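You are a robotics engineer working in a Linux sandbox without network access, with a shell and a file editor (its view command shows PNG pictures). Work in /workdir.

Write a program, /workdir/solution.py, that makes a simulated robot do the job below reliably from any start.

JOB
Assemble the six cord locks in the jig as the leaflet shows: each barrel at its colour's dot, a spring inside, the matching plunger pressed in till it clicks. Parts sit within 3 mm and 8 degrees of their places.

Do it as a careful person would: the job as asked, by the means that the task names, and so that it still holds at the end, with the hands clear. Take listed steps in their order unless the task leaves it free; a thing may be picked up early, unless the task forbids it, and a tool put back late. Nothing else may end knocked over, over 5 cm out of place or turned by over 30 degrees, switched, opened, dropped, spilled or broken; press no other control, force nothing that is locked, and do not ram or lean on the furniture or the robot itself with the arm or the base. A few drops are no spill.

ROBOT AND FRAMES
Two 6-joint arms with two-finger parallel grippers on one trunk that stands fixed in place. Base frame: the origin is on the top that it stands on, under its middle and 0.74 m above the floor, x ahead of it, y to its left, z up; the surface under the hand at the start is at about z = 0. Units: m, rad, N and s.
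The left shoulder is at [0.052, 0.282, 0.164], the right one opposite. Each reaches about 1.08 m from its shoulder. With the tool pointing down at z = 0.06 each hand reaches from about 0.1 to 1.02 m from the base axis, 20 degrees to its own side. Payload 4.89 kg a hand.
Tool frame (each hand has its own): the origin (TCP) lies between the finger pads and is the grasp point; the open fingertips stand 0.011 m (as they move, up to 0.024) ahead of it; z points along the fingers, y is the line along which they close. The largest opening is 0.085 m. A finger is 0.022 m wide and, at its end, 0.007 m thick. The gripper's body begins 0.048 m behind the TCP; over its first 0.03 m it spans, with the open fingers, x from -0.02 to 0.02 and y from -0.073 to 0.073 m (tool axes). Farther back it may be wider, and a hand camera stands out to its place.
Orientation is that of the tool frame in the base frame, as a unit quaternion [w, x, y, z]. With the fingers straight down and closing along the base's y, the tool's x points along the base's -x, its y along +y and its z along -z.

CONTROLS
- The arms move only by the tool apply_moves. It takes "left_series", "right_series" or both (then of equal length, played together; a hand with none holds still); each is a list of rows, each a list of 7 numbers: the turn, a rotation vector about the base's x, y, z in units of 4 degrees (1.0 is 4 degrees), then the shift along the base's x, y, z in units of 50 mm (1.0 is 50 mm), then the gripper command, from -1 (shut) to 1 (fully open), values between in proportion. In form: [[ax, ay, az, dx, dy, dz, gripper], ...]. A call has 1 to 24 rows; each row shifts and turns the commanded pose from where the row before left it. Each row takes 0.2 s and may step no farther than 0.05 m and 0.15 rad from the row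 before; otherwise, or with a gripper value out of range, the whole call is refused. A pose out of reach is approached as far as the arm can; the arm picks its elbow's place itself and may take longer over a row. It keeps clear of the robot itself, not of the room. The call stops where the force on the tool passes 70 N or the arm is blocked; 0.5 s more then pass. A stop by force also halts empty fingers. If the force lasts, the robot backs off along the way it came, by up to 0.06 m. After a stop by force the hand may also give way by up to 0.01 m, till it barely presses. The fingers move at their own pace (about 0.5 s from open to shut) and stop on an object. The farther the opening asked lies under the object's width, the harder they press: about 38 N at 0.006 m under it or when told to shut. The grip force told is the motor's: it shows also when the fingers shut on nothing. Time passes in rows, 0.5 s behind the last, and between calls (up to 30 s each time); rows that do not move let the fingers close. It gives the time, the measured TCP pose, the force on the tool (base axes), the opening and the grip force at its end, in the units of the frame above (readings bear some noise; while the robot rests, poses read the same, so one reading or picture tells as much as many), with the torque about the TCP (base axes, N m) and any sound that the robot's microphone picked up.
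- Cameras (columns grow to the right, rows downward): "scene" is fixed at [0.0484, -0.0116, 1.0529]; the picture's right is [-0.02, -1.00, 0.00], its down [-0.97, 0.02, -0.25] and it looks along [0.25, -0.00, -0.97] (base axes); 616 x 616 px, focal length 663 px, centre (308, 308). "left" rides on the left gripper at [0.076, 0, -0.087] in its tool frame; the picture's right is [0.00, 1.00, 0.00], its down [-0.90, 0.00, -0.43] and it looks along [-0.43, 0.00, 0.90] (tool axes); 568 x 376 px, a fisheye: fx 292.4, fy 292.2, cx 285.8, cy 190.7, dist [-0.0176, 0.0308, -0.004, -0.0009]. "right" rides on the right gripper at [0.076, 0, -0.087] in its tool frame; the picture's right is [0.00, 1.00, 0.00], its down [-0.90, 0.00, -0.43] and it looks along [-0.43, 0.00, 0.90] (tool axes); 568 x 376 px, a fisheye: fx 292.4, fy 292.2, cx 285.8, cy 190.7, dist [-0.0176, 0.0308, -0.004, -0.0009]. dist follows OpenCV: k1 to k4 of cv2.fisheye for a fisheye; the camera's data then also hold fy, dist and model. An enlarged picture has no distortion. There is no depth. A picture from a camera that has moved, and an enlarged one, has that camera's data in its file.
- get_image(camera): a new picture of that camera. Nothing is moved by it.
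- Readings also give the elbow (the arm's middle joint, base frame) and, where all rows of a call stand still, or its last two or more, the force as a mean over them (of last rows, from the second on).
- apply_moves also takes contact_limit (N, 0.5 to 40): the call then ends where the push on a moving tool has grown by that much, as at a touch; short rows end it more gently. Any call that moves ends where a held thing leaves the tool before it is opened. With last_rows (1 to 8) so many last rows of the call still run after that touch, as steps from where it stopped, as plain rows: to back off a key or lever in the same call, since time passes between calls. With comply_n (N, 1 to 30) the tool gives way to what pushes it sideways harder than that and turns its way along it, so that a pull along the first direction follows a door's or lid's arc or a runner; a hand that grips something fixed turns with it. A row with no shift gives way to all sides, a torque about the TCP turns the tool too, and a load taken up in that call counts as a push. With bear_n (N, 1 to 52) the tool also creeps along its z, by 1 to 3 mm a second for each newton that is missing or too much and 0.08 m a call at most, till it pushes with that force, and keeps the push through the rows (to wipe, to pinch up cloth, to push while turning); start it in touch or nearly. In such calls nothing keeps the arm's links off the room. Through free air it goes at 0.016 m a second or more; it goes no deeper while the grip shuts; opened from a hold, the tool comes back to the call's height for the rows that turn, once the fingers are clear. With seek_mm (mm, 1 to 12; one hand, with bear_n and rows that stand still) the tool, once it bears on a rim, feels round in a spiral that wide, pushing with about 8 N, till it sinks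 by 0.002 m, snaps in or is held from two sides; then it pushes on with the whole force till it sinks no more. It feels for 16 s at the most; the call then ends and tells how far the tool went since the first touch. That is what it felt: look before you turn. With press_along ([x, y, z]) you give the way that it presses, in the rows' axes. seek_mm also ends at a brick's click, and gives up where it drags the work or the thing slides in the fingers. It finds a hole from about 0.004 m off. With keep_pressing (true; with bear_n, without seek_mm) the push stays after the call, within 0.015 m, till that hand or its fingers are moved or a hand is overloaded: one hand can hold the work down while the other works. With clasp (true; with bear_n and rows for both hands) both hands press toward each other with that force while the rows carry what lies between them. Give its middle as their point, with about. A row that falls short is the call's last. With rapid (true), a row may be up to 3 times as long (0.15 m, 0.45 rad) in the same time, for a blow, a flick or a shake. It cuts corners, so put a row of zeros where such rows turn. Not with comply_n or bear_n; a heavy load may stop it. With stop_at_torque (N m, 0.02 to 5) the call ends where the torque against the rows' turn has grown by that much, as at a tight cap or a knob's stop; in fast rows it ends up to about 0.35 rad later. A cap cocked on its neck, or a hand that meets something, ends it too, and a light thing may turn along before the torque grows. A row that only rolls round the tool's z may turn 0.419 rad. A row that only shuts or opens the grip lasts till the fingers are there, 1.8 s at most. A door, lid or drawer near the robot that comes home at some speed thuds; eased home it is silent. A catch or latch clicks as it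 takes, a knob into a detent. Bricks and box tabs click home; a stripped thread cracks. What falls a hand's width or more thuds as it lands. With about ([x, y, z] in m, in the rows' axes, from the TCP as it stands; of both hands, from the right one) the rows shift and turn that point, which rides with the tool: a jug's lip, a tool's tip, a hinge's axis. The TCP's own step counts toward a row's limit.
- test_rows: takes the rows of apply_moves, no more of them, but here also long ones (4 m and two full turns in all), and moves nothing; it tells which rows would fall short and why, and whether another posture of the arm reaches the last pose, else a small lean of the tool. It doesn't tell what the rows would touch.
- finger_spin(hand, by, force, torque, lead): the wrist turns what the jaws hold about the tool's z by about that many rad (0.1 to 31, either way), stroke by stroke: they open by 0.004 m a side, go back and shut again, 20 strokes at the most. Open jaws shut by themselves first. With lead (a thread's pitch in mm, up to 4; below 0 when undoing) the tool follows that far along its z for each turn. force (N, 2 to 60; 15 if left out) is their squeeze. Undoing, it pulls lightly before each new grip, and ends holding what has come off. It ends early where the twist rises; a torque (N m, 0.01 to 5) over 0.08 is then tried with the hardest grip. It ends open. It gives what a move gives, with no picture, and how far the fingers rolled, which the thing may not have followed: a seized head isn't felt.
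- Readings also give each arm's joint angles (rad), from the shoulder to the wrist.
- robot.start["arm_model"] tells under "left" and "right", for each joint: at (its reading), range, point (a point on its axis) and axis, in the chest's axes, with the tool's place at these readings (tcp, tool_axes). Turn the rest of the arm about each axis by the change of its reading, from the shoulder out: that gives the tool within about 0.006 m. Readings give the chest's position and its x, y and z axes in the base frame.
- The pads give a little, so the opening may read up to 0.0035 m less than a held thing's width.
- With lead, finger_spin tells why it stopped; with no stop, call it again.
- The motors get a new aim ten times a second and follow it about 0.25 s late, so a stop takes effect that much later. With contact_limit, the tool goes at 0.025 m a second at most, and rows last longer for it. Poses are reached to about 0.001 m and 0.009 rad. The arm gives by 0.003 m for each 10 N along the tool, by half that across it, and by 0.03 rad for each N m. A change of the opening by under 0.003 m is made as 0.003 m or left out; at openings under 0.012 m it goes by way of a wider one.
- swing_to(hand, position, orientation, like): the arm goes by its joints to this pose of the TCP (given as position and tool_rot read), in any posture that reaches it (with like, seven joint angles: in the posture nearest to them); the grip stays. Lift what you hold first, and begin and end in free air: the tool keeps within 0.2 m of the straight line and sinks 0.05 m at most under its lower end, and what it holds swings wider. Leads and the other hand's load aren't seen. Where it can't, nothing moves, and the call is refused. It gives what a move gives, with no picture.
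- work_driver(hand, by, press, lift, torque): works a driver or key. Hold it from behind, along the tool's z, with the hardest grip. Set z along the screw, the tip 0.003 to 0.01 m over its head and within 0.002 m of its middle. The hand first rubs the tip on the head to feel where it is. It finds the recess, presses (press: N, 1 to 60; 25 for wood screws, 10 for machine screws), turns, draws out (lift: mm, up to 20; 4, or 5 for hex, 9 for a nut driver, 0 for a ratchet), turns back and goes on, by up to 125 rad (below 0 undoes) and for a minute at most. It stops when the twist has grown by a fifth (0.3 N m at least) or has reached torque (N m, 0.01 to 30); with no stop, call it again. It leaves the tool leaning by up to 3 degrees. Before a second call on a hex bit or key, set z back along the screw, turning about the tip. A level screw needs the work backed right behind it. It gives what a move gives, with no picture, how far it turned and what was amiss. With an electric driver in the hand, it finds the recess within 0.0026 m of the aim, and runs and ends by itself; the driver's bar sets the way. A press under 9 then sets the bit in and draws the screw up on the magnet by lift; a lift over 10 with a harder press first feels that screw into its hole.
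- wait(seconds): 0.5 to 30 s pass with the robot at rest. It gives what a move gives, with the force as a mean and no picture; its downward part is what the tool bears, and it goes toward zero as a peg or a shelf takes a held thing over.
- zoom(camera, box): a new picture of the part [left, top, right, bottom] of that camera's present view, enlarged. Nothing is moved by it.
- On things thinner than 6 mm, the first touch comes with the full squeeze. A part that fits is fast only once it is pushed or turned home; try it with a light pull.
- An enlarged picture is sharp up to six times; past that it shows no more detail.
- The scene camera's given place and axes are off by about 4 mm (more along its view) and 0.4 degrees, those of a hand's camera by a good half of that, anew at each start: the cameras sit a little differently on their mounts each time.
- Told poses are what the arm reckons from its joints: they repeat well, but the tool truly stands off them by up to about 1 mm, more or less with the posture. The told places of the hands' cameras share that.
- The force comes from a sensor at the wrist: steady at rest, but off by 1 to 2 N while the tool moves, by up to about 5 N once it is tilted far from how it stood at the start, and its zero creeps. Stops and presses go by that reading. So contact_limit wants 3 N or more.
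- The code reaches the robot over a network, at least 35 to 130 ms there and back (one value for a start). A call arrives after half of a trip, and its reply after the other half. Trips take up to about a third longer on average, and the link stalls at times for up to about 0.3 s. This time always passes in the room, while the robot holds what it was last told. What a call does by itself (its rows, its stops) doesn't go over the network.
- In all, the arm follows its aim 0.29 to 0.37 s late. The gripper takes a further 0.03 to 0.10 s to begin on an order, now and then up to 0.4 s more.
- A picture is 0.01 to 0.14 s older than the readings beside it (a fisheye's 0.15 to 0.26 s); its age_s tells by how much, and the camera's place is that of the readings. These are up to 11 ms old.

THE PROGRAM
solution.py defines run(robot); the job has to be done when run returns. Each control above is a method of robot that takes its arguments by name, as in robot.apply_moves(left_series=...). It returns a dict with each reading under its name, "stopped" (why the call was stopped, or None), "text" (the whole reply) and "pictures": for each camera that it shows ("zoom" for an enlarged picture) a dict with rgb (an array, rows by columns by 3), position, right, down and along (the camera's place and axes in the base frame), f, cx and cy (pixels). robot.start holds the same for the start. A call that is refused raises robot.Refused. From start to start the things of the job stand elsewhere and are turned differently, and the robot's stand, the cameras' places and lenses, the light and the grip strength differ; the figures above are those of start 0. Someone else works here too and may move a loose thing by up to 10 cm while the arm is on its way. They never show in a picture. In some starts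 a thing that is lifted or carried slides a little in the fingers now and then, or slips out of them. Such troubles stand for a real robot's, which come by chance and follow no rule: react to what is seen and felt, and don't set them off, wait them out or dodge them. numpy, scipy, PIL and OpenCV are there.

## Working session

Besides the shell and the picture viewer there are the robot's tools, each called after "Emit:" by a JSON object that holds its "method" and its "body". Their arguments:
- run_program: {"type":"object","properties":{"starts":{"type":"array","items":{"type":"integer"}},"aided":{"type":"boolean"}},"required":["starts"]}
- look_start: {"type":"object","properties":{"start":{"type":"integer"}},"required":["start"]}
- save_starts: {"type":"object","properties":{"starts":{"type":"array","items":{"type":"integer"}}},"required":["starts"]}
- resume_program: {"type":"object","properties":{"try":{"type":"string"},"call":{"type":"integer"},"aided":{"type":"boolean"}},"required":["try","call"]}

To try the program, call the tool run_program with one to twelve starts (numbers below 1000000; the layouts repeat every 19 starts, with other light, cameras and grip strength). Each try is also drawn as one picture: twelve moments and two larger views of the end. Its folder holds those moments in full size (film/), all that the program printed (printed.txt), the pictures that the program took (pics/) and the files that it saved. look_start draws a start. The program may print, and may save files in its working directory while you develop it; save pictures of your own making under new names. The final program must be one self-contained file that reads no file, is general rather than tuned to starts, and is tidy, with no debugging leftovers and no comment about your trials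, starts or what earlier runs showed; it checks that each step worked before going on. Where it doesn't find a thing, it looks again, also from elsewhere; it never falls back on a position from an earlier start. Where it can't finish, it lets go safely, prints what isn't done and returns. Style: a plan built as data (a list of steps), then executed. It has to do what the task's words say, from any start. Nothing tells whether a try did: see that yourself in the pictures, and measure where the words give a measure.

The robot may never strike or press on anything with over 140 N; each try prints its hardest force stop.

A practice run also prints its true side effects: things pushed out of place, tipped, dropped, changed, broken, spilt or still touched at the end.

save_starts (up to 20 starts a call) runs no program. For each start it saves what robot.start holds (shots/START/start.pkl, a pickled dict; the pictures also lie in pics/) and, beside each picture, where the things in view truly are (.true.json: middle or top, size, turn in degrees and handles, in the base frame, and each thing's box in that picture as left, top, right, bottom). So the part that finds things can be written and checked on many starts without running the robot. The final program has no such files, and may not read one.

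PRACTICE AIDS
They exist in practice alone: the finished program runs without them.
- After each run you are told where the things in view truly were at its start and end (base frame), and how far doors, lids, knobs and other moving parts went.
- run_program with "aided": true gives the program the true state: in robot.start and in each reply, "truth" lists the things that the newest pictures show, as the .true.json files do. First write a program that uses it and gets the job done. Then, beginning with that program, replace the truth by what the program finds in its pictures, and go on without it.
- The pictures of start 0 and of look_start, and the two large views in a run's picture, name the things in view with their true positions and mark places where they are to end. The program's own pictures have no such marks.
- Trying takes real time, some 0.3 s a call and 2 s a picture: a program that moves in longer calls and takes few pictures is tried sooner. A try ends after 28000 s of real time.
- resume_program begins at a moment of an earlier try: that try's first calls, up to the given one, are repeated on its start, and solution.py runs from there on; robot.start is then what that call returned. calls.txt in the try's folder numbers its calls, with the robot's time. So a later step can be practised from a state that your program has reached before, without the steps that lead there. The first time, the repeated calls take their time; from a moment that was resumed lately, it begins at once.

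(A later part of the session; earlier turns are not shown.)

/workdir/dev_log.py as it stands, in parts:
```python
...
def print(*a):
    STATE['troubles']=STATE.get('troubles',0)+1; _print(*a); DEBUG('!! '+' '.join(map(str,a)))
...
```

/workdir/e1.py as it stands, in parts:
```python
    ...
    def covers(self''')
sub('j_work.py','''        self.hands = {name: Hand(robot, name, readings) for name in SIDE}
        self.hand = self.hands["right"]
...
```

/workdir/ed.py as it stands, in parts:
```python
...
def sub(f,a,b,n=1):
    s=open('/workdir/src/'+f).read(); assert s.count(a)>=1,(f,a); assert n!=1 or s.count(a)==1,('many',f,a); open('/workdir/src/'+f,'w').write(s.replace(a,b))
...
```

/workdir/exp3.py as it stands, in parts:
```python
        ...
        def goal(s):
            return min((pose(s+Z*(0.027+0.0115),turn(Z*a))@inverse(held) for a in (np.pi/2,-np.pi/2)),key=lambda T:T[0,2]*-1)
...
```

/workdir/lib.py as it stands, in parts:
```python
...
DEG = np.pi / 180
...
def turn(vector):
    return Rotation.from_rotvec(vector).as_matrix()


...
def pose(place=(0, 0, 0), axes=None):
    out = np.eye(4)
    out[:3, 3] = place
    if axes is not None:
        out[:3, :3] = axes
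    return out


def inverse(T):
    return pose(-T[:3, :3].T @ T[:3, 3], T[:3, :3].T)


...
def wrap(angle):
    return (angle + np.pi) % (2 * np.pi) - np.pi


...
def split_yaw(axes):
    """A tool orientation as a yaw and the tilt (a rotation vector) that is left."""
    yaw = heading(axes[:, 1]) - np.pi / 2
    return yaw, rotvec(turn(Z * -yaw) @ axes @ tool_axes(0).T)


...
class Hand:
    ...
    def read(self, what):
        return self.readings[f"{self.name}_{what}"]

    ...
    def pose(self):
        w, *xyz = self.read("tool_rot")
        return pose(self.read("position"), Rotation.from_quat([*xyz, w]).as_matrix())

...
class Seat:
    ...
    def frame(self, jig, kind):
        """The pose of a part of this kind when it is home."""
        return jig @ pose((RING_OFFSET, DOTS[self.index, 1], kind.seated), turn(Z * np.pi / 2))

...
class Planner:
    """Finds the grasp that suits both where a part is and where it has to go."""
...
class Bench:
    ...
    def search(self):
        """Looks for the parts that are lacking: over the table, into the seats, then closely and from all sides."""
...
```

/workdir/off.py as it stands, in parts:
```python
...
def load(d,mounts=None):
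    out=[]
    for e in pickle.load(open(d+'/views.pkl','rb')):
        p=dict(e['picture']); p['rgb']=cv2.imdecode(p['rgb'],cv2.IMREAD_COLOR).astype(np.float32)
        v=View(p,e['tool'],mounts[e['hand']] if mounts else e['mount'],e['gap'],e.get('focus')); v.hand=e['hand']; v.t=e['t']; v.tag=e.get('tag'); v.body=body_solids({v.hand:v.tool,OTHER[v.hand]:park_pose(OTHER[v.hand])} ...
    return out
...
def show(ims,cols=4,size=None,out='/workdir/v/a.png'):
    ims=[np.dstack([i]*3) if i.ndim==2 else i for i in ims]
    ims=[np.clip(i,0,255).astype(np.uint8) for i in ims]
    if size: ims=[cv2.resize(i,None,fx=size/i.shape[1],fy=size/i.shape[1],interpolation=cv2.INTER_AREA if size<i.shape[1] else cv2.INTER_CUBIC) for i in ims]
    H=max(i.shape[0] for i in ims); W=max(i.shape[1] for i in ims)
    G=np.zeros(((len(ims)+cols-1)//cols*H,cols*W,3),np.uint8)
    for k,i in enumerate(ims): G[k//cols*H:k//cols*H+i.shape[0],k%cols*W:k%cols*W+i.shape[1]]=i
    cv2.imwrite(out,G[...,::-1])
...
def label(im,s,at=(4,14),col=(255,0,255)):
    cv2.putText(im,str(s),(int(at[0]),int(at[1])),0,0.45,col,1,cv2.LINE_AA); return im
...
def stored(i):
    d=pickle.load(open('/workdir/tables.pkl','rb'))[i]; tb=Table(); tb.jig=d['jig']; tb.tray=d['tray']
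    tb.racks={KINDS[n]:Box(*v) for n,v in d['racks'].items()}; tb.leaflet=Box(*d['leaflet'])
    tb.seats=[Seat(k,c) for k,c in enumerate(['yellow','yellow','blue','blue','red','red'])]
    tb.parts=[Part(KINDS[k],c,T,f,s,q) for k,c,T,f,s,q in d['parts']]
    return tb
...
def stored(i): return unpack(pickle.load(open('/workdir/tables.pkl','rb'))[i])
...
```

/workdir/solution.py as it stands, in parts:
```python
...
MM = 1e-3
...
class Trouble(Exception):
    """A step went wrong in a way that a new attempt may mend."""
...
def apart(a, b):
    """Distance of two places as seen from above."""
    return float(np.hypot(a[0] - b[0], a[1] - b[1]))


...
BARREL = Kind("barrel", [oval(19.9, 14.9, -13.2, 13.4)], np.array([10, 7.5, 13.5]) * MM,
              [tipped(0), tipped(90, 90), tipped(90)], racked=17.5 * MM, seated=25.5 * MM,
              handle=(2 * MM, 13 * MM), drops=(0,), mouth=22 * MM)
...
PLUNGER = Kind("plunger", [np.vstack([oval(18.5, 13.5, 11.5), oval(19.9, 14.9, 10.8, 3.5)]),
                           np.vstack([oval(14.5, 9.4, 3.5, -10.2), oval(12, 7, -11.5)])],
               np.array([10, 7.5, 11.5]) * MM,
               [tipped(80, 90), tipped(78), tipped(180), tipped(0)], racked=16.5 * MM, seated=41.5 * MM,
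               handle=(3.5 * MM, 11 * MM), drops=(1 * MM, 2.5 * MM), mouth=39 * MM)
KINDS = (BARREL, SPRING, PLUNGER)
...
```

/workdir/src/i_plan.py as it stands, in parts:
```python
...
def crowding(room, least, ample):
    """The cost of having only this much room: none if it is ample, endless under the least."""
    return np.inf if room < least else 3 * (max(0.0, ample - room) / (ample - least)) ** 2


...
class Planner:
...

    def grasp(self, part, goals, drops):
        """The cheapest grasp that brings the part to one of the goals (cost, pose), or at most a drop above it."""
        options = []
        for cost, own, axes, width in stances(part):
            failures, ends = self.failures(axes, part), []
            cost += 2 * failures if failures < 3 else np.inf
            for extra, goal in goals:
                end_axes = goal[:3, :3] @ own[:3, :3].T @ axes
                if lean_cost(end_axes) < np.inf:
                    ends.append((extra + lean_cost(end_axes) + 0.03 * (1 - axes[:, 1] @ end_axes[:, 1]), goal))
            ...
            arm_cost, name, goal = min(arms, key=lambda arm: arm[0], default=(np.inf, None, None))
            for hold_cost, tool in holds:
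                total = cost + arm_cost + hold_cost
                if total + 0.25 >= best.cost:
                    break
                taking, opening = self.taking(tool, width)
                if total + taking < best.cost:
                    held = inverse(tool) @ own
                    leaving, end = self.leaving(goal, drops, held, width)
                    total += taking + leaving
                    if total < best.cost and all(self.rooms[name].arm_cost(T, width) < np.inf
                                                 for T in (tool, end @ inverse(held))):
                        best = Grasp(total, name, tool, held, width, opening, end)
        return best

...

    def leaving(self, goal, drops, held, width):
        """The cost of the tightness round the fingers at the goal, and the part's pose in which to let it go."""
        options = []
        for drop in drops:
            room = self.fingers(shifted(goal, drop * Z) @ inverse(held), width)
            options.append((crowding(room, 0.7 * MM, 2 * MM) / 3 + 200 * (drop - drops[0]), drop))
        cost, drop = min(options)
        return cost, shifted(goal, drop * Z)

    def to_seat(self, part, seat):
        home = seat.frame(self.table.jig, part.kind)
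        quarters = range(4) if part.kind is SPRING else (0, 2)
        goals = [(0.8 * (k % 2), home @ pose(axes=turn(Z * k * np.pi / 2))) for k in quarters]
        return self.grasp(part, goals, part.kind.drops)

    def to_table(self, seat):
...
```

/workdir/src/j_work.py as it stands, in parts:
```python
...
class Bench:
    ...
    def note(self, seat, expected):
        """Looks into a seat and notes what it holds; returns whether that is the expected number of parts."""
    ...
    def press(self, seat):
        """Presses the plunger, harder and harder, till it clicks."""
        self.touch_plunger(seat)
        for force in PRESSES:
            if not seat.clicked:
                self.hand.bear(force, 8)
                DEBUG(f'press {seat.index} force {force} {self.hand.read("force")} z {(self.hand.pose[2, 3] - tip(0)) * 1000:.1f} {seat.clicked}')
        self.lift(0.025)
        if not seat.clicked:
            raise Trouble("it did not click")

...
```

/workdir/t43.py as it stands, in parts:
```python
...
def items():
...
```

```bash
cd /workdir && cp final_v4.py solution.py; cat off.py | head -70; python3 - <<'EOF'
from ed import *
sub('i_plan.py','''    def grasp(self, part, goals, drops):
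        """The cheapest grasp that brings the part to one of the goals (cost, pose), or at most a drop above it."""''','''    def grasp(self, part, goals, drops, ample=2 * MM):
        """The cheapest grasp that brings the part to one of the goals (cost, pose), or at most a drop above it."""''')
sub('i_plan.py','self.leaving(goal, drops, held, width)','self.leaving(goal, drops, held, width, ample)')
sub('i_plan.py','def leaving(self, goal, drops, held, width):','def leaving(self, goal, drops, held, width, ample):')
sub('i_plan.py','crowding(room, 0.7 * MM, 2 * MM) / 3 + 200','crowding(room, 0.7 * MM, ample) / 3 + 200')
sub('i_plan.py','''        return self.grasp(part, goals, part.kind.drops)
''','''        # A barrel that is pushed home slides a little between the pads, which must not come to bear on its ring.
        return self.grasp(part, goals, part.kind.drops, ample=5 * MM if part.kind is BARREL else 2 * MM)
''')
EOF
ls runs | grep -E "^0(57|61|52|43)" | tr '\n' ' '
```

```text
import os; os.environ['OMP_NUM_THREADS']='1'; os.environ['OPENBLAS_NUM_THREADS']='1'
import glob,pickle,json,time,sys
exec(compile(''.join(open(f).read() for f in sorted(glob.glob('/workdir/src/[a-z]_*.py'))),'lib.py','exec'))
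open('/workdir/lib.py','w').write(''.join(open(f).read() for f in sorted(glob.glob('/workdir/src/[a-z]_*.py'))))
np.set_printoptions(precision=3,suppress=True,linewidth=160)
SURVEYS={int(d.split('start')[1])%19:d for d in sorted(glob.glob('/workdir/runs/008_*')+glob.glob('/workdir/runs/009_*')+glob.glob('/workdir/runs/010_*'))}
def load(d,mounts=None):
    out=[]
    for e in pickle.load(open(d+'/views.pkl','rb')):
        p=dict(e['picture']); p['rgb']=cv2.imdecode(p['rgb'],cv2.IMREAD_COLOR).astype(np.float32)
        v=View(p,e['tool'],mounts[e['hand']] if mounts else e['mount'],e['gap'],e.get('focus')); v.hand=e['hand']; v.t=e['t']; v.tag=e.get('tag'); v.body=body_solids({v.hand:v.tool,OTHER[v.hand]:park_pose(OTHER[v.hand])}); out.append(v)
    return out
def remount(v,mount):
    w=View(v.picture,v.tool,mount,v.gap,v.focus); w.hand=v.hand; w.t=v.t; w.tag=v.tag; w.body=v.body; return w
def truth(i):
    seen={}
    for c in ['scene','left','right']:
        for t in json.load(open(f'/workdir/shots/{i}/pics/000_{c}.true.json'))['things']:
            seen[(t['name'],tuple(t['centre']))]=t
    return list(seen.values())
def show(ims,cols=4,size=None,out='/workdir/v/a.png'):
    ims=[np.dstack([i]*3) if i.ndim==2 else i for i in ims]
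    ims=[np.clip(i,0,255).astype(np.uint8) for i in ims]
    if size: ims=[cv2.resize(i,None,fx=size/i.shape[1],fy=size/i.shape[1],interpolation=cv2.INTER_AREA if size<i.shape[1] else cv2.INTER_CUBIC) for i in ims]
    H=max(i.shape[0] for i in ims); W=max(i.shape[1] for i in ims)
    G=np.zeros(((len(ims)+cols-1)//cols*H,cols*W,3),np.uint8)
    for k,i in enumerate(ims): G[k//cols*H:k//cols*H+i.shape[0],k%cols*W:k%cols*W+i.shape[1]]=i
    cv2.imwrite(out,G[...,::-1])
def drawn(v,solids,im=None,col=(0,255,0)):
    im=v.rgb.copy() if im is None else im
    for s in solids:
        h=cv2.convexHull(np.clip(v.project(s),-2e4,2e4).astype(np.float32)); cv2.polylines(im,[np.round(h*8).astype(np.int32)],True,col,1,cv2.LINE_AA,3)
    return im
def label(im,s,at=(4,14),col=(255,0,255)):
    cv2.putText(im,str(s),(int(at[0]),int(at[1])),0,0.45,col,1,cv2.LINE_AA); return im
def load_cal(d):
    V=load(d); M={}
    for v in V:
        if v.warp is None and v.picture['f']<520 and v.gap>0.08: M[v.hand]=measure_mount(v)[0]
    return [remount(v,M[v.hand]) for v in V]
def old_views(tag,run='runs/006_start15'):
    out=[]
    for e in pickle.load(open(run+'/log.pkl','rb')):
        if e['tag']==tag:
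            p=e['pic']; h=e['cam']
            told=Rotation.from_matrix(np.c_[p["right"],p["down"],p["along"]]).as_matrix()
            off={'right':(-4.2,-2.0,4.4),'left':(0.8,1.8,1.3)}[h]; rot={'right':(0.0045,-0.001,0.0017),'left':(0,0,0)}[h]
            m=pose(CAMERA_MOUNT[:3,3]+np.array(off)*MM,CAMERA_MOUNT[:3,:3]@turn(rot))
            out.append(View(p,pose(e['read'][h+'_position'],told@CAMERA_MOUNT[:3,:3].T),m,e['read'][h+'_finger_gap']))
    return out
def ortho(v,T,z,ext,res=0.25*MM):
    xs=np.arange(ext[0],ext[1],res); ys=np.arange(ext[2],ext[3],res)
    P=carry(T,np.stack([*np.meshgrid(xs,ys,indexing='ij'),np.full((len(xs),len(ys)),z)],-1))
    return v.sample(v.rgb,v.project(P))
def surveyed(i):
    A=load_cal(SURVEYS[i]); V=[v for v in A if v.warp is None and v.picture['f']>700]
    tb=Table(); tb.find_leaflet([v for v in A if v.warp is not None]); tb.jig=tb.find_jig(V); tb.find_racks(V); tb.find_tray(V)
    for v in V: tb.notice(v)
    return tb,A,V
def merged_truth(i):
    out=[]
    for t in truth(i):
        if not any(np.linalg.norm(np.subtract(t['centre'],o['centre']))<0.003 for o in out): out.append(t)
    return out
KINDS={k.name:k for k in (BARREL,SPRING,PLUNGER)}
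def stored(i):
    d=pickle.load(open('/workdir/tables.pkl','rb'))[i]; tb=Table(); tb.jig=d['jig']; tb.tray=d['tray']
    tb.racks={KINDS[n]:Box(*v) for n,v in d['racks'].items()}; tb.leaflet=Box(*d['leaflet'])
    tb.seats=[Seat(k,c) for k,c in enumerate(['yellow','yellow','blue','blue','red','red'])]
    tb.parts=[Part(KINDS[k],c,T,f,s,q) for k,c,T,f,s,q in d['parts']]
043_start114 043_start115 043_start118 043_start120 052_start228 052_start243 057_start247 057_start261 061_start272 061_start274 061_start275 061_start276 061_start277 061_start279 061_start282 061_start284 061_start287 061_start288 
```

```bash
cd /workdir && cat > t50.py <<'EOF'
exec(open('off.py').read())
def DEBUG(s): pass
def DESC(T):
    y,t=split_yaw(T[:3,:3]); return f"{wrap(y)/DEG:.0f}/{t[1]/DEG:.0f}"
res={2:[],5:[]}
for i in range(0,19):
    tb=stored(i); line_=[]
    for seat in (tb.seats[0],tb.seats[5]):
        part=[p for p in tb.parts if p.kind is BARREL and p.colour==seat.colour]
        if not part: continue
        part=part[0]
        for ample in (2,5):
            pl=Planner(tb,part,'left',[])
            home=seat.frame(tb.jig,BARREL); goals=[(0,home@pose(axes=turn(Z*k*np.pi/2))) for k in (0,2)]
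            g=pl.grasp(part,goals,(0,),ample*MM)
            if g.cost<np.inf:
                T=g.goal@inverse(g.held); room=pl.fingers(T,g.width); res[ample].append(room*1000)
                line_.append(f"{DESC(T)} r{room*1000:.1f} d{g.held[2,3]*1000:.1f} c{g.cost:.1f}")
            else: line_.append('none')
    print(i,' | '.join(line_),flush=True)
for k,v in res.items(): print(k,np.sort(v).round(1))
EOF
timeout 550 python3 t50.py
```

```text
0 -90/10 r2.5 d24.3 c0.5 | -90/10 r2.9 d24.3 c0.7 | -90/-20 r1.5 d23.9 c1.2 | -90/-20 r3.4 d25.9 c1.3
1 -90/20 r1.5 d23.9 c1.2 | -90/20 r3.4 d25.9 c1.3 | -0/-10 r2.5 d24.1 c2.2 | -0/-10 r2.9 d24.1 c2.4
2 89/0 r3.5 d24.4 c1.6 | 89/0 r3.5 d24.4 c1.7 | -91/35 r2.1 d25.0 c2.1 | -91/35 r3.5 d25.0 c2.3
3 -90/0 r3.5 d24.4 c0.5 | -90/0 r3.5 d24.4 c0.6 | -90/0 r3.5 d24.4 c0.5 | -90/0 r3.5 d24.4 c0.6
4 -90/0 r3.5 d24.4 c0.4 | -90/0 r3.5 d24.4 c0.6 | -90/0 r3.5 d24.4 c0.9 | -90/0 r3.5 d24.4 c1.0
5 -90/10 r2.5 d24.3 c0.7 | -90/10 r2.9 d24.3 c1.0 | -90/0 r3.5 d24.4 c0.7 | -90/0 r3.5 d24.4 c0.8
6 -90/20 r1.5 d23.9 c1.2 | -90/20 r3.4 d25.9 c1.2 | -90/-10 r2.5 d24.3 c1.0 | -90/-10 r2.9 d24.3 c1.3
7 90/20 r1.5 d23.9 c2.1 | 90/20 r3.4 d25.9 c2.2 | 90/0 r3.5 d24.4 c1.9 | 90/0 r3.5 d24.4 c2.1
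8 -89/-40 r1.7 d24.6 c2.5 | -89/-40 r3.3 d24.6 c2.6 | 1/-20 r1.5 d23.8 c3.5 | 1/-20 r3.4 d25.8 c3.6
9 90/-10 r2.5 d24.3 c2.3 | 90/-10 r2.9 d24.3 c2.6 | 180/-20 r1.5 d23.8 c3.2 | 180/-20 r3.4 d25.8 c3.3
10 90/10 r2.5 d24.3 c1.4 | -90/-20 r3.4 d25.9 c1.2 | 90/0 r3.5 d24.4 c1.6 | 90/0 r3.5 d24.4 c1.7
11 -0/-20 r1.5 d23.8 c2.4 | -0/-20 r3.4 d25.8 c2.5 | -0/-20 r1.5 d23.8 c2.5 | -0/-20 r3.4 d25.8 c2.6
12 -0/-20 r2.4 d23.8 c2.6 | -0/-20 r3.4 d25.8 c2.5 | -0/-20 r2.4 d23.8 c2.4 | -0/-20 r4.3 d25.8 c2.5
13 90/0 r3.5 d24.4 c1.3 | 90/0 r3.5 d24.4 c1.4 | -90/-10 r2.5 d24.3 c1.2 | -90/-10 r2.9 d24.3 c1.5
14 -0/-35 r2.1 d24.9 c3.1 | -0/-35 r3.5 d24.9 c3.2 | -0/30 r2.5 d25.2 c2.6 | -0/30 r3.8 d25.2 c2.6
15 -90/0 r3.5 d24.4 c0.4 | -90/0 r3.5 d24.4 c0.6 | -90/0 r3.5 d24.4 c0.5 | -90/0 r3.5 d24.4 c0.6
16 -90/0 r3.5 d24.4 c0.7 | -90/0 r3.5 d24.4 c0.8 | -90/10 r2.5 d24.3 c0.5 | -90/10 r2.9 d24.3 c0.8
17 -90/-30 r2.5 d25.4 c1.7 | -90/-30 r3.8 d25.4 c1.8 | -0/-20 r1.5 d23.8 c2.4 | -0/-20 r3.4 d25.8 c2.5
18 -90/35 r2.1 d25.0 c1.9 | -90/35 r3.5 d25.0 c2.0 | -90/20 r1.5 d23.9 c1.3 | -90/20 r3.4 d25.9 c1.4
2 [1.5 1.5 1.5 1.5 1.5 1.5 1.5 1.5 1.5 1.5 1.7 2.1 2.1 2.1 2.4 2.4 2.5 2.5 2.5 2.5 2.5 2.5 2.5 2.5 2.5 2.5 3.5 3.5 3.5 3.5 3.5 3.5 3.5 3.5 3.5 3.5 3.5 3.5]
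5 [2.9 2.9 2.9 2.9 2.9 2.9 2.9 3.3 3.4 3.4 3.4 3.4 3.4 3.4 3.4 3.4 3.4 3.4 3.4 3.4 3.5 3.5 3.5 3.5 3.5 3.5 3.5 3.5 3.5 3.5 3.5 3.5 3.5 3.5 3.5 3.8 3.8 4.3]
```

```bash
cd /workdir; grep -n "" runs/066_start275/log.txt | sed -n '/^[0-9]*:\[1391/,/^[0-9]*:\[1480/p' | cut -c1-200; cat src/h_close.py | sed -n '/^def seat_content/,$p'; grep -n "class Seat" -A48 src/g_table.py; grep -n "def note_snap" -A10 src/g_table.py
cat > t51.py <<'EOF'
exec(open('off.py').read())
E=pickle.load(open('runs/066_start275/views.pkl','rb'))
ims=[]
for k in (153,154,155,156,157):
    e=E[k]; ims.append(label(cv2.imdecode(e['picture']['rgb'],cv2.IMREAD_COLOR).astype(np.float32),f"{k} {e['tag']}"))
show(ims,cols=3,size=420)
EOF
python3 t51.py
```

```text
454:[1391 v153 c1111] twist -18 short 1.4
455:[1391 v153 c1111] TRIAL plunger w20 -6/-37 y0 -1.1,0.6 : 6.4 -> 1.4 in 6
456:[1396 v154 c1116] held [-2.3 -0.3 -2.5] [0.8 0.1 1. ] share 0.46
457:[1396 v154 c1116] seat [-0.7  0.4  0. ]
458:[1400 v154 c1119] lower short 0.6 of 0 at [ 0.4 -0.2  0.6]
459:[1405 v155 c1124] top barrel share 0.58 off 1.4 -1.5
460:[1405 v155 c1124] content 2 blue holds 2 dark 1.32 ring 0.02 rim 114
461:[1405 v155 c1124] top plunger share 0.66 off 1.7 0.7
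462:[1410 v156 c1127] top barrel share 0.61 off 0.8 -2.0
463:[1410 v156 c1127] content 2 blue holds 2 dark 1.35 ring 0.02 rim 120
464:[1410 v156 c1127] top plunger share 0.69 off 1.3 0.6
465:[1410 v156 c1127] !! set the plunger in seat 3: it does not sit in its seat
466:[1410 v156 c1127] settle
467:[1422 v157 c1137] top barrel share 0.65 off 0.7 -2.8
468:[1422 v157 c1137] content 2 blue holds 2 dark 1.33 ring 0.01 rim 117
469:[1422 v157 c1137] top plunger share 0.72 off 1.1 -2.2
470:[1429 v157 c1141] press 2 force 20 [0.4, -3.1, 19.6] z 50.1 False
471:[1431 v157 c1142] press 2 force 35 [-0.1, -5.4, 34.7] z 50.1 False
472:[1434 v157 c1143] press 2 force 50 [-2.0, -7.5, 49.9] z 49.8 False
473:[1436 v157 c1145] !! press the plunger in seat 3: it did not click
474:[1443 v157 c1149] press 2 force 20 [-1.4, -3.0, 19.9] z 50.6 False
475:[1446 v157 c1150] press 2 force 35 [0.2, -4.2, 33.7] z 50.1 False
476:[1448 v157 c1151] press 2 force 50 [-0.3, -6.1, 51.9] z 49.8 False
477:[1450 v157 c1153] !! press the plunger in seat 3: it did not click
478:[1457 v157 c1157] press 2 force 20 [-1.5, -4.0, 21.1] z 50.9 False
479:[1459 v157 c1158] press 2 force 35 [-2.3, -5.8, 35.5] z 50.8 False
480:[1462 v157 c1159] press 2 force 50 [0.9, -5.6, 50.0] z 49.7 False
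481:[1464 v157 c1161] !! press the plunger in seat 3: it did not click
482:[1471 v157 c1165] press 2 force 20 [0.1, -1.5, 12.2] z 50.6 False
483:[1471 v157 c1166] >> apply_moves heard=None stopped=nd): the force on the tool passed its limit at 70 N (the readings are from after the stop)
484:[1472 v157 c1166] press 2 force 35 [0.2, -0.8, 1.8] z 51.2 False
485:[1474 v157 c1167] press 2 force 50 [-1.8, -6.9, 48.9] z 50.0 False
486:[1476 v157 c1169] !! press the plunger in seat 3: it did not click
487:[1476 v157 c1169] red plunger for 5 at [ 148.4 -217.2   16.5] right c0.6 90/10>90/10 
488:[1482 v158 c1173] refit [ 1.4 -0.7 -0. ] 1 q 0.99
489:[1488 v158 c1178] grip gap 15.0 of 14.9 F 22.0 off [-0.4 -0.   0.1]
490:[1493 v159 c1182] held [-0.   0.   0.4] [-0.1 -0.   0.8] share 0.88
491:[1493 v159 c1182] seat [-0.9  0.   0. ]
492:[1501 v160 c1189] held [-0.1 -0.   0.2] [ 0.1 -0.  -0.3] share 0.92
493:[1501 v160 c1189] seat [-1.  -0.2  0. ]
494:[1507 v160 c1194] twist 6 short 4.5
495:[1510 v160 c1196] twist -6 short -0.9
496:[1510 v160 c1196] TRIAL plunger w15 100/10 y10 1.1,-0.8 : 5.1 -> -0.9 in 2
497:[1514 v161 c1201] held [-0.3 -0.  -0.4] [-0.3  0.   1.7] share 0.74
498:[1514 v161 c1201] seat [-0.9 -0.   0. ]
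499:[1520 v162 c1208] held [-0.1  0.   0.1] [-0.2 -0.   1.3] share 0.77
500:[1520 v162 c1208] seat [-1.1 -0.1 -0. ]
501:[1528 v163 c1215] held [-0.1  0.   0.1] [-0.1 -0.   0.6] share 0.77
502:[1528 v163 c1215] seat [-0.9 -0.1  0. ]
503:[1534 v164 c1222] held [-0.1 -0.   0.2] [-0.1 -0.   0.3] share 0.73
504:[1534 v164 c1222] seat [-0.8  0.  -0. ]
505:[1541 v165 c1229] held [-0.1 -0.   0.1] [-0.  -0.   0.2] share 0.81
506:[1541 v165 c1229] seat [-0.9 -0.2 -0. ]
507:[1548 v166 c1236] held [0.  0.1 0.5] [ 0.1  0.  -0.5] share 0.80
508:[1548 v166 c1236] seat [-0.9 -0.2  0. ]
509:[1554 v166 c1241] twist 6 short 3.2
510:[1557 v166 c1243] twist -6 short -1.4
511:[1557 v166 c1243] TRIAL plunger w15 101/10 y7 0.9,-0.3 : 4.1 -> -1.4 in 2
512:[1561 v167 c1248] held [-0.4 -0.1 -0.6] [-0.3  0.1  1.4] share 0.81
513:[1561 v167 c1248] seat [-1.2  0.   0. ]
514:[1568 v168 c1255] held [0.  0.1 0.4] [-0.   0.   0.1] share 0.79
515:[1568 v168 c1255] seat [-1.  -0.1 -0. ]
516:[1572 v168 c1258] lower short 0.1 of 0 at [-0.4  0.1  0.1]
517:[1576 v169 c1263] top barrel share 0.82 off 2.1 4.7
518:[1576 v169 c1263] content 5 red holds 2 dark 0.97 ring 0.01 rim 92
519:[1576 v169 c1263] top plunger share 1.00 off 1.2 -0.8
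520:[1588 v169 c1269] >> apply_moves heard=snap stopped=
521:[1591 v169 c1269] press 5 force 20 [-0.9, 0.4, 19.8] z 52.2 True
522:[1600 v169 c1275] press 2 force 20 [-0.8, 0.6, 21.7] z 50.3 False
523:[1602 v169 c1276] press 2 force 35 [-1.3, 1.6, 34.3] z 50.1 False
524:[1604 v169 c1277] press 2 force 50 [-2.7, 5.2, 51.0] z 49.9 False
525:[1606 v169 c1279] !! press the plunger in seat 3: it did not click
526:[1614 v169 c1283] press 2 force 20 [-2.3, 2.0, 18.5] z 50.9 False
527:[1616 v169 c1284] press 2 force 35 [-3.1, 5.4, 35.4] z 50.7 False
528:[1618 v169 c1285] press 2 force 50 [-4.6, 7.6, 49.2] z 50.7 False
529:[1620 v169 c1287] !! press the plunger in seat 3: it did not click
530:[1627 v169 c1291] press 2 force 20 [-0.5, 1.3, 19.2] z 50.4 False
531:[1630 v169 c1292] press 2 force 35 [-1.6, 3.8, 33.7] z 50.2 False
532:[1632 v169 c1293] press 2 force 50 [-2.0, 4.7, 48.3] z 50.0 False
533:[1634 v169 c1295] !! press the plunger in seat 3: it did not click
534:[1641 v169 c1299] press 2 force 20 [0.1, 1.7, 18.4] z 50.5 False
535:[1643 v169 c1300] press 2 force 35 [-1.8, 2.3, 34.7] z 50.3 False
536:[1646 v169 c1301] press 2 force 50 [-3.2, 5.1, 48.4] z 50.1 False
537:[1648 v169 c1303] !! press the plunger in seat 3: it did not click
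538:[1655 v169 c1307] press 2 force 20 [-0.3, 2.3, 21.2] z 50.3 False
539:[1657 v169 c1308] press 2 force 35 [-1.8, 4.6, 34.8] z 50.2 False
540:[1659 v169 c1309] press 2 force 50 [-4.9, 5.3, 50.7] z 49.9 False
541:[1661 v169 c1311] !! press the plunger in seat 3: it did not click
542:[1668 v169 c1315] press 2 force 20 [0.1, 1.1, 19.0] z 50.4 False
543:[1670 v169 c1316] press 2 force 35 [-2.3, 4.2, 35.6] z 50.2 False
544:[1673 v169 c1317] press 2 force 50 [-4.0, 7.7, 49.7] z 50.0 False
545:[1675 v169 c1319] !! press the plunger in seat 3: it did not click
546:[1675 v169 c1320] !! press the plunger in seat 3: dev guard
547:[1675 v169 c1321] !! press the plunger in seat 3: dev guard
548:[1675 v169 c1322] !! press the plunger in seat 3: dev guard
549:[1675 v169 c1323] !! press the plunger in seat 3: dev guard
550:[1675 v169 c1324] !! press the plunger in seat 3: dev guard
551:[1675 v169 c1325] !! press the plunger in seat 3: dev guard
552:[1675 v169 c1326] !! check the lock in seat 6: dev guard
553:[1675 v169 c1327] !! check the lock in seat 6: dev guard
554:[1675 v169 c1328] !! check the lock in seat 6: dev guard
555:[1675 v169 c1329] !! check the lock in seat 6: dev guard
556:[1675 v169 c1330] !! check the lock in seat 6: dev guard
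557:[1675 v169 c1331] !! check the lock in seat 6: dev guard
558:[1675 v169 c1332] !! check the lock in seat 6: dev guard
559:[1675 v169 c1333] !! check the lock in seat 6: dev guard
560:[1675 v169 c1334] !! check the lock in seat 6: dev guard
561:[1675 v169 c1335] !! check the lock in seat 6: dev guard
562:[1675 v169 c1336] !! check the lock in seat 6: dev guard
563:[1675 v169 c1337] !! check the lock in seat 6: dev guard
564:[1675 v169 c1338] !! check the lock in seat 6: dev guard
565:[1675 v169 c1339] !! check the lock in seat 6: dev guard
566:[1675 v169 c1340] !! check the lock in seat 6: dev guard
567:[1675 v169 c1341] !! check the lock in seat 6: dev guard
568:[1675 v169 c1342] !! clear the hands: dev guard
569:[1675 v169 c1343] !! clear the hands: dev guard
570:[1675 v169 c1344] !! clear the hands: dev guard
571:[1675 v169 c1345] !! clear the hands: dev guard
572:[1675 v169 c1346] !! clear the hands: dev guard
573:[1675 v169 c1347] !! clear the hands: dev guard
574:[1675 v169 c1348] !! clear the hands: dev guard
575:[1675 v169 c1349] !! clear the hands: dev guard
576:[1675 v169 c1350] !! clear the hands: dev guard
577:[1675 v169 c1351] !! clear the hands: dev guard
578:[1675 v169 c1352] !! clear the hands: dev guard
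579:[1675 v169 c1353] !! clear the hands: dev guard
580:[1675 v169 c1354] !! clear the hands: dev guard
581:[1675 v169 c1355] !! clear the hands: dev guard
582:[1675 v169 c1356] !! clear the hands: dev guard
583:[1675 v169 c1357] !! clear the hands: dev guard
584:[1675 v169 c1357] !! Not done: press the plunger in seat 3; check the lock in seat 3; check the lock in seat 6; clear the hands
585:real 1905 cpu 36
def seat_content(table, seat, view):
    """What a view from above shows in a seat: its kinds of parts (None if they are amiss), and the poses seen."""
    barrel, in_place, shows = top_face(table, seat, BARREL, view)
    if not shows:
        return (), {}
    rgb = smooth(view.rgb, 1.0)
    circle = oval(2, 2, 0, power=2)

    def shade(points):
        return view.sample(rgb, view.project(carry(barrel, points)))

    rim, middle = np.median(shade(oval(18.4, 13.4, 13.4)), 0), np.median(shade(oval(5, 5, 13.4, power=2)), 0)
    centres = np.array(list(product(np.arange(-4, 4.1, 0.4), np.arange(-2, 2.1, 0.4), [4.5]))) * MM
    inner, on, outer = (shade(centres[:, None] + radius * circle)[..., np.argmin(rim)] for radius in (2.3, 3.5, 4.3))
    coil = np.max(np.median(on - (inner + outer) / 2, 1))
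    DEBUG(f'content {seat.index} {seat.colour} holds {len(seat.holds)} dark {middle.max() / rim.max():.2f} ring {coil / rim.max():.2f} rim {rim.max():.0f}')
    if middle.max() > 0.7 * rim.max():
        plunger, in_place, _ = top_face(table, seat, PLUNGER, view)
        return (KINDS, {PLUNGER: plunger}) if in_place and SPRING in seat.holds else (None, {})
    return (KINDS[:2 if coil > 0.05 * rim.max() else 1], {BARREL: barrel}) if in_place else (None, {})
73:class Seat:
74-    """A ring of the jig, the colour of its dot, the kinds of parts that are in it and their poses as last seen."""
75-    index: int
76-    colour: str = None
77-    holds: tuple = ()
78-    seen: dict = field(default_factory=dict)
79-    cocked: bool = False
80-    clicked: bool = False
81-    checked: bool = False
82-
83-    def frame(self, jig, kind):
84-        """The pose of a part of this kind when it is home."""
85-        return jig @ pose((RING_OFFSET, DOTS[self.index, 1], kind.seated), turn(Z * np.pi / 2))
86-
87-    def skew(self, jig, kind):
88-        """How far the part of this kind is turned out of line."""
89-        return wrap(heading(self.seen[kind][:3, 0]) - heading(self.frame(jig, kind)[:3, 0]))
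90-
91-    def dot(self, view, hidden):
92-        return Sight(view, [oval(12, 12, 0, power=2) + DOTS[self.index]], stuff(view, self.colour), hidden)
93-
94-    def colour_of(self, kind):
95-        return "steel" if kind is SPRING else self.colour
96-
97-    @property
98-    def due(self):
99-        """The kind of part that goes in next."""
100-        return next((kind for kind in KINDS if kind not in self.holds), None)
101-
102-
103-class Table:
104-    """All that is known of the things on the table."""
105-
106-    def __init__(self):
107-        self.jig = self.leaflet = self.tray = None
108-        self.racks, self.parts = {}, []
109-        self.seats = [Seat(k) for k in range(SEAT_COUNT)]
110-        self.barred = {name: deque(maxlen=4) for name in SIDE}      # joint angles that an arm did not get to
111-
112-    def note_snap(self, place):
113-        for seat in self.seats:
114-            seat.clicked |= SPRING in seat.holds and apart(seat.frame(self.jig, PLUNGER)[:3, 3], place) < PITCH / 2
115-
116-    def wanted(self):
117-        """The kind and colour of each part that is in no seat."""
118-        return [(kind, seat.colour_of(kind)) for seat, kind in product(self.seats, KINDS)
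119-                if kind not in seat.holds and not seat.cocked]
120-
121-    def covers(self, points):
112:    def note_snap(self, place):
113-        for seat in self.seats:
114-            seat.clicked |= SPRING in seat.holds and apart(seat.frame(self.jig, PLUNGER)[:3, 3], place) < PITCH / 2
115-
116-    def wanted(self):
117-        """The kind and colour of each part that is in no seat."""
118-        return [(kind, seat.colour_of(kind)) for seat, kind in product(self.seats, KINDS)
119-                if kind not in seat.holds and not seat.cocked]
120-
121-    def covers(self, points):
122-        """Whether these points are over the table, clear of the mast's foot."""
```

View /workdir/v/a.png

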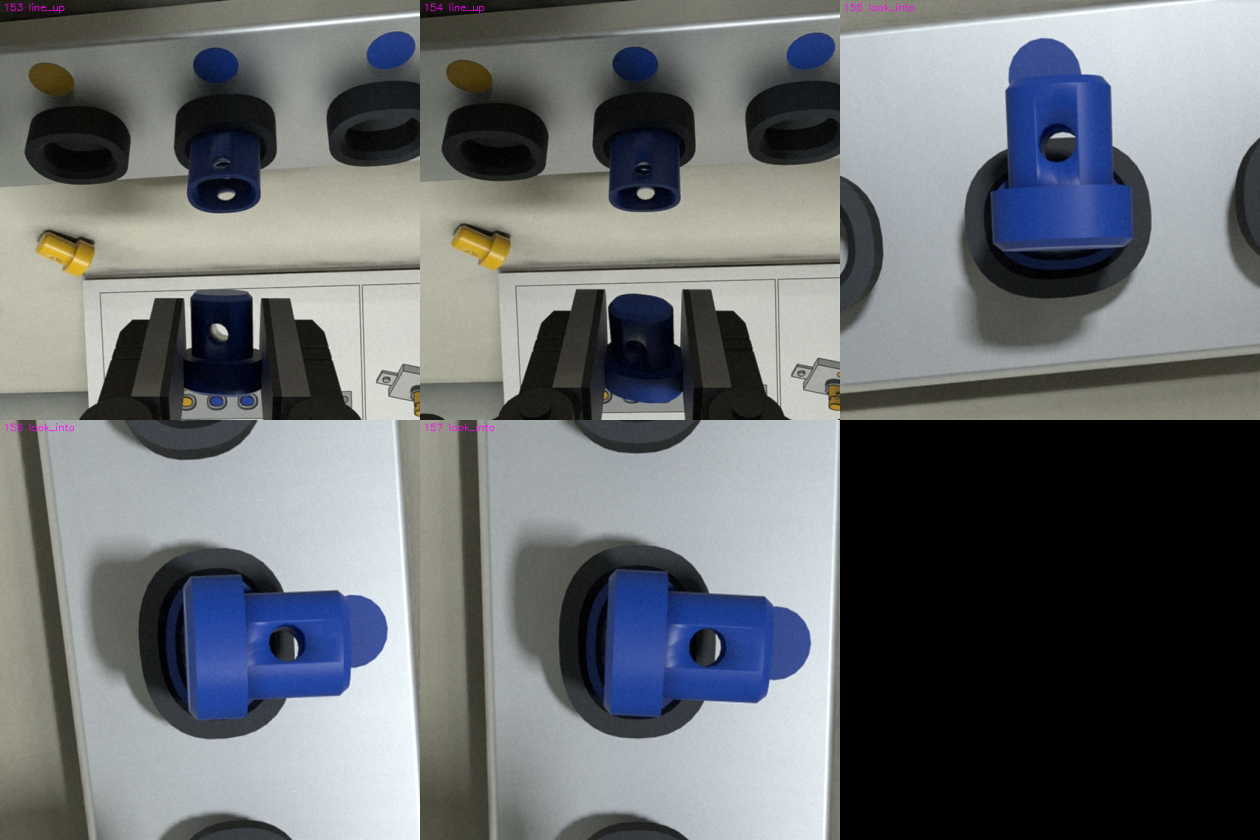

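```bash
cd /workdir && sed -n '/^def top_face/,/^def seat_content/p' src/h_close.py; python3 - <<'EOF'
import glob,re,numpy as np,collections
sh=[];hs=collections.defaultdict(list)
for f in sorted(glob.glob('runs/0[3-6]*/log.txt')):
    r=int(f.split('/')[1][:3])
    if r<37 or r in (62,63,64,65,67): continue
    L=open(f).read().split('\n'); kind=None
    for i,l in enumerate(L):
        m=re.search(r'top plunger share ([\d.]+) off (\S+) (\S+)',l)
        if m: sh.append((float(m[1]),m[2],m[3],f.split('/')[1],l.split(']')[0]))
        m=re.search(r'(barrel|spring|plunger) for \d',l)
        if m: kind=m[1]
        m=re.search(r'\] held .* share ([\d.]+)',l)
        if m and r!=66: hs[kind].append((float(m[1]),f.split('/')[1],l.split(']')[0]))
sh.sort(); print(len(sh)); print(np.percentile([s[0] for s in sh],[1,5,10,25,50]))
for s in sh:
    if s[0]<0.87: print(s)
for k,v in hs.items():
    v.sort(); print(k,len(v),[x for x in v[:8]])
EOF
```

```text
def top_face(table, seat, kind, view):
    """A seated part seen from above: its pose, whether that fits its seat, and whether its paint shows at all."""
    part = Part(kind, seat.colour, seat.frame(table.jig, kind), kind.seated + kind.half[2] - 2 * MM)
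    paint = np.ptp(smooth(view.rgb, 0.8), axis=-1) * (stuff(view, seat.colour) > 0.2)
    rim = view.sample(paint, view.project(carry(part.pose, oval(17, 12, kind.half[2] / MM))))
    sight = part.sight(view, np.clip(paint / max(np.median(rim), 5), 0, 1))
    T, share = fit(part.pose, [sight], [2 * MM, 2 * MM, 0, 0, 0, 0.2], reach=3 * MM)
    skew = rotvec(T[:3, :3] @ part.pose[:3, :3].T)[2]
    DEBUG(f'top {kind.name} share {share:.2f} off {apart(T[:3, 3], part.place) * 1000:.1f} {skew / DEG:.1f}')
    return T, share > 0.7 and apart(T[:3, 3], part.place) < 4 * MM and abs(skew) < 25 * DEG, np.mean(rim > 5) > 0.2


def seat_content(table, seat, view):
602
[0.31 1.   1.   1.   1.  ]
(0.24, '0.6', '0.2', '066_start205', '[1168 v118 c913')
(0.24, '2.5', '6.0', '057_start261', '[883 v96 c658')
(0.27, '0.6', '-1.5', '066_start205', '[1186 v120 c926')
(0.3, '0.4', '-0.4', '066_start205', '[1164 v117 c910')
(0.3, '0.4', '-1.3', '066_start205', '[1182 v119 c923')
(0.31, '0.9', '-10.1', '066_start205', '[1888 v205 c1412')
(0.31, '1.0', '-8.8', '066_start205', '[1892 v206 c1415')
(0.31, '2.4', '15.0', '058_start261', '[984 v110 c718')
(0.38, '2.3', '14.3', '058_start223', '[983 v107 c700')
(0.44, '2.8', '-8.0', '066_start209', '[1192 v132 c987')
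(0.46, '0.9', '-13.1', '066_start275', '[509 v55 c410')
(0.48, '1.0', '-14.3', '066_start275', '[504 v54 c407')
(0.54, '0.6', '3.7', '066_start205', '[1908 v207 c1425')
(0.54, '0.8', '3.7', '066_start205', '[1912 v208 c1428')
(0.54, '1.4', '7.5', '066_start275', '[807 v94 c646')
(0.56, '1.4', '7.2', '066_start275', '[811 v95 c649')
(0.59, '0.5', '-1.2', '066_start209', '[1167 v130 c970')
(0.61, '0.7', '-1.0', '066_start209', '[1172 v131 c973')
(0.61, '1.4', '1.3', '066_start275', '[248 v28 c202')
(0.62, '0.9', '-0.7', '066_start209', '[1024 v115 c848')
(0.62, '1.2', '1.4', '066_start275', '[252 v29 c205')
(0.63, '0.7', '-2.9', '058_start223', '[1130 v129 c805')
(0.63, '1.0', '-3.0', '058_start223', '[1134 v130 c808')
(0.65, '0.6', '-1.1', '066_start209', '[1019 v114 c845')
(0.66, '1.7', '0.7', '066_start275', '[1405 v155 c1124')
(0.69, '1.3', '0.6', '066_start275', '[1410 v156 c1127')
(0.72, '1.1', '-2.2', '066_start275', '[1422 v157 c1137')
(0.77, '0.9', '-4.0', '066_start209', '[606 v59 c504')
(0.77, '1.0', '-4.0', '066_start209', '[764 v83 c644')
barrel 222 [(0.59, '051_start243', '[276 v45 c202'), (0.69, '061_start284', '[216 v31 c165'), (0.7, '038_start102', '[446 v73 c315'), (0.72, '038_start110', '[178 v28 c142'), (0.73, '037_start1038', '[384 v53 c276'), (0.76, '052_start243', '[189 v28 c143'), (0.76, '061_start288', '[167 v27 c129'), (0.77, '037_start82', '[179 v28 c142')]
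spring 225 [(0.0, '037_start1033', '[398 v48 c291'), (0.0, '038_start97', '[415 v46 c274'), (0.0, '052_start243', '[337 v43 c251'), (0.0, '061_start274', '[489 v57 c348'), (0.02, '051_start243', '[433 v58 c310'), (0.06, '052_start228', '[483 v58 c368'), (0.07, '038_start97', '[450 v49 c297'), (0.1, '057_start247', '[478 v56 c354')]
plunger 232 [(0.4, '038_start106', '[825 v110 c602'), (0.44, '038_start102', '[1055 v130 c745'), (0.47, '058_start261', '[647 v81 c479'), (0.6, '061_start275', '[658 v76 c487'), (0.61, '037_start1021', '[539 v69 c395'), (0.61, '038_start106', '[906 v118 c658'), (0.62, '038_start106', '[770 v106 c562'), (0.65, '037_start1033', '[798 v87 c574')]
```

```bash
cd /workdir && grep -h "top plunger share" runs/0[3-6]*/log.txt | sed 's/.*share //; s/ off.*//' | sort | uniq -c | tail -8; python3 - <<'EOF'
from ed import *
sub('h_close.py','''    return T, share > 0.7 and apart(T[:3, 3], part.place) < 4 * MM and abs(skew) < 25 * DEG, np.mean(rim > 5) > 0.2
''','''    sharp = share > (0.85 if kind is PLUNGER else 0.7)
    return T, sharp and apart(T[:3, 3], part.place) < 4 * MM and abs(skew) < 25 * DEG, np.mean(rim > 5) > 0.2
''')
sub('j_work.py','''        if not seat.clicked:
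            raise Trouble("it did not click")
''','''        if not seat.clicked:
            seat.holds, seat.cocked = KINDS[:2], True       # till a look shows that it stands well
            self.note(seat, len(KINDS))
            raise Trouble("it did not click")
''')
EOF
diff -r src src_v4 ; cat final.sh; ./final.sh && python3 t_static.py; awk '{ if (length($0)>120) print FILENAME": "FNR }' solution.py; wc solution.py; grep -n "DEBUG\|DESC" solution.py; cp solution.py final_v5.py; md5sum solution.py; cp -r src src_v5
```

```text
      2 0.62
      2 0.63
      1 0.65
      1 0.66
      1 0.69
      1 0.72
      2 0.77
    762 1.00
diff -r src/f_parts.py src_v4/f_parts.py
83c83
< def wire(view, grey, faintest=0.003):
---
> def wire(view, grey):
98c98
<     coil = np.clip((curly / faintest - 1) / 3, 0, 1) * (mm > 2)
---
>     coil = np.clip((curly - 0.005) / 0.015, 0, 1) * (mm > 3)
diff -r src/g_table.py src_v4/g_table.py
228,229c228
<         bolts = [box.corners() for box in self.jig_boxes()[2:]]
<         hidden |= view.mask(rings + bolts, int(mm)) | cv2.dilate(np.uint8(painted), disc(1.5 * mm))
---
>         hidden |= view.mask(rings, int(mm)) | cv2.dilate(np.uint8(painted), disc(1.5 * mm))
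diff -r src/h_close.py src_v4/h_close.py
88c88
<         score = wire(view, np.ones_like(hidden), faintest=0.005)
---
>         score = wire(view, np.ones_like(hidden))
139,140c139
<     sharp = share > (0.85 if kind is PLUNGER else 0.7)
<     return T, sharp and apart(T[:3, 3], part.place) < 4 * MM and abs(skew) < 25 * DEG, np.mean(rim > 5) > 0.2
---
>     return T, share > 0.7 and apart(T[:3, 3], part.place) < 4 * MM and abs(skew) < 25 * DEG, np.mean(rim > 5) > 0.2
diff -r src/i_plan.py src_v4/i_plan.py
213c213
<     def grasp(self, part, goals, drops, ample=2 * MM):
---
>     def grasp(self, part, goals, drops):
246c246
<                     leaving, end = self.leaving(goal, drops, held, width, ample)
---
>                     leaving, end = self.leaving(goal, drops, held, width)
264c264
<     def leaving(self, goal, drops, held, width, ample):
---
>     def leaving(self, goal, drops, held, width):
269c269
<             options.append((crowding(room, 0.7 * MM, ample) / 3 + 200 * (drop - drops[0]), drop))
---
>             options.append((crowding(room, 0.7 * MM, 2 * MM) / 3 + 200 * (drop - drops[0]), drop))
277,278c277
<         # A barrel that is pushed home slides a little between the pads, which must not come to bear on its ring.
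<         return self.grasp(part, goals, part.kind.drops, ample=5 * MM if part.kind is BARREL else 2 * MM)
---
>         return self.grasp(part, goals, part.kind.drops)
diff -r src/j_work.py src_v4/j_work.py
162,163c162,164
<         for some, half in ((places[:6], 0.1), (table.grey_places(), 0.055), (places[6:], 0.1)):
<             for slant, (x, y, _) in product((5, 25, -25), some):
---
>         rounds = ((places[:6], 0.1, (5, 25, -25)), (table.grey_places(), 0.055, (5,)), (places[6:], 0.1, (5, 25, -25)))
>         for some, half, slants in rounds:
>             for slant, (x, y, _) in product(slants, some):
455,456d455
<             seat.holds, seat.cocked = KINDS[:2], True       # till a look shows that it stands well
<             self.note(seat, len(KINDS))
#!/bin/bash
# final.sh: solution.py = modules without the development log lines
cat src/[a-z]_*.py | grep -v 'DEBUG(' > solution.py
unused top []
unused methods ['__str__']
undefined top k
undefined top x
undefined top y
undefined top z
attrs never read []
120 False False False
  2048  12735 100844 solution.py
d5f369b47a9f6cf7aebe651b2613c976  solution.py
```

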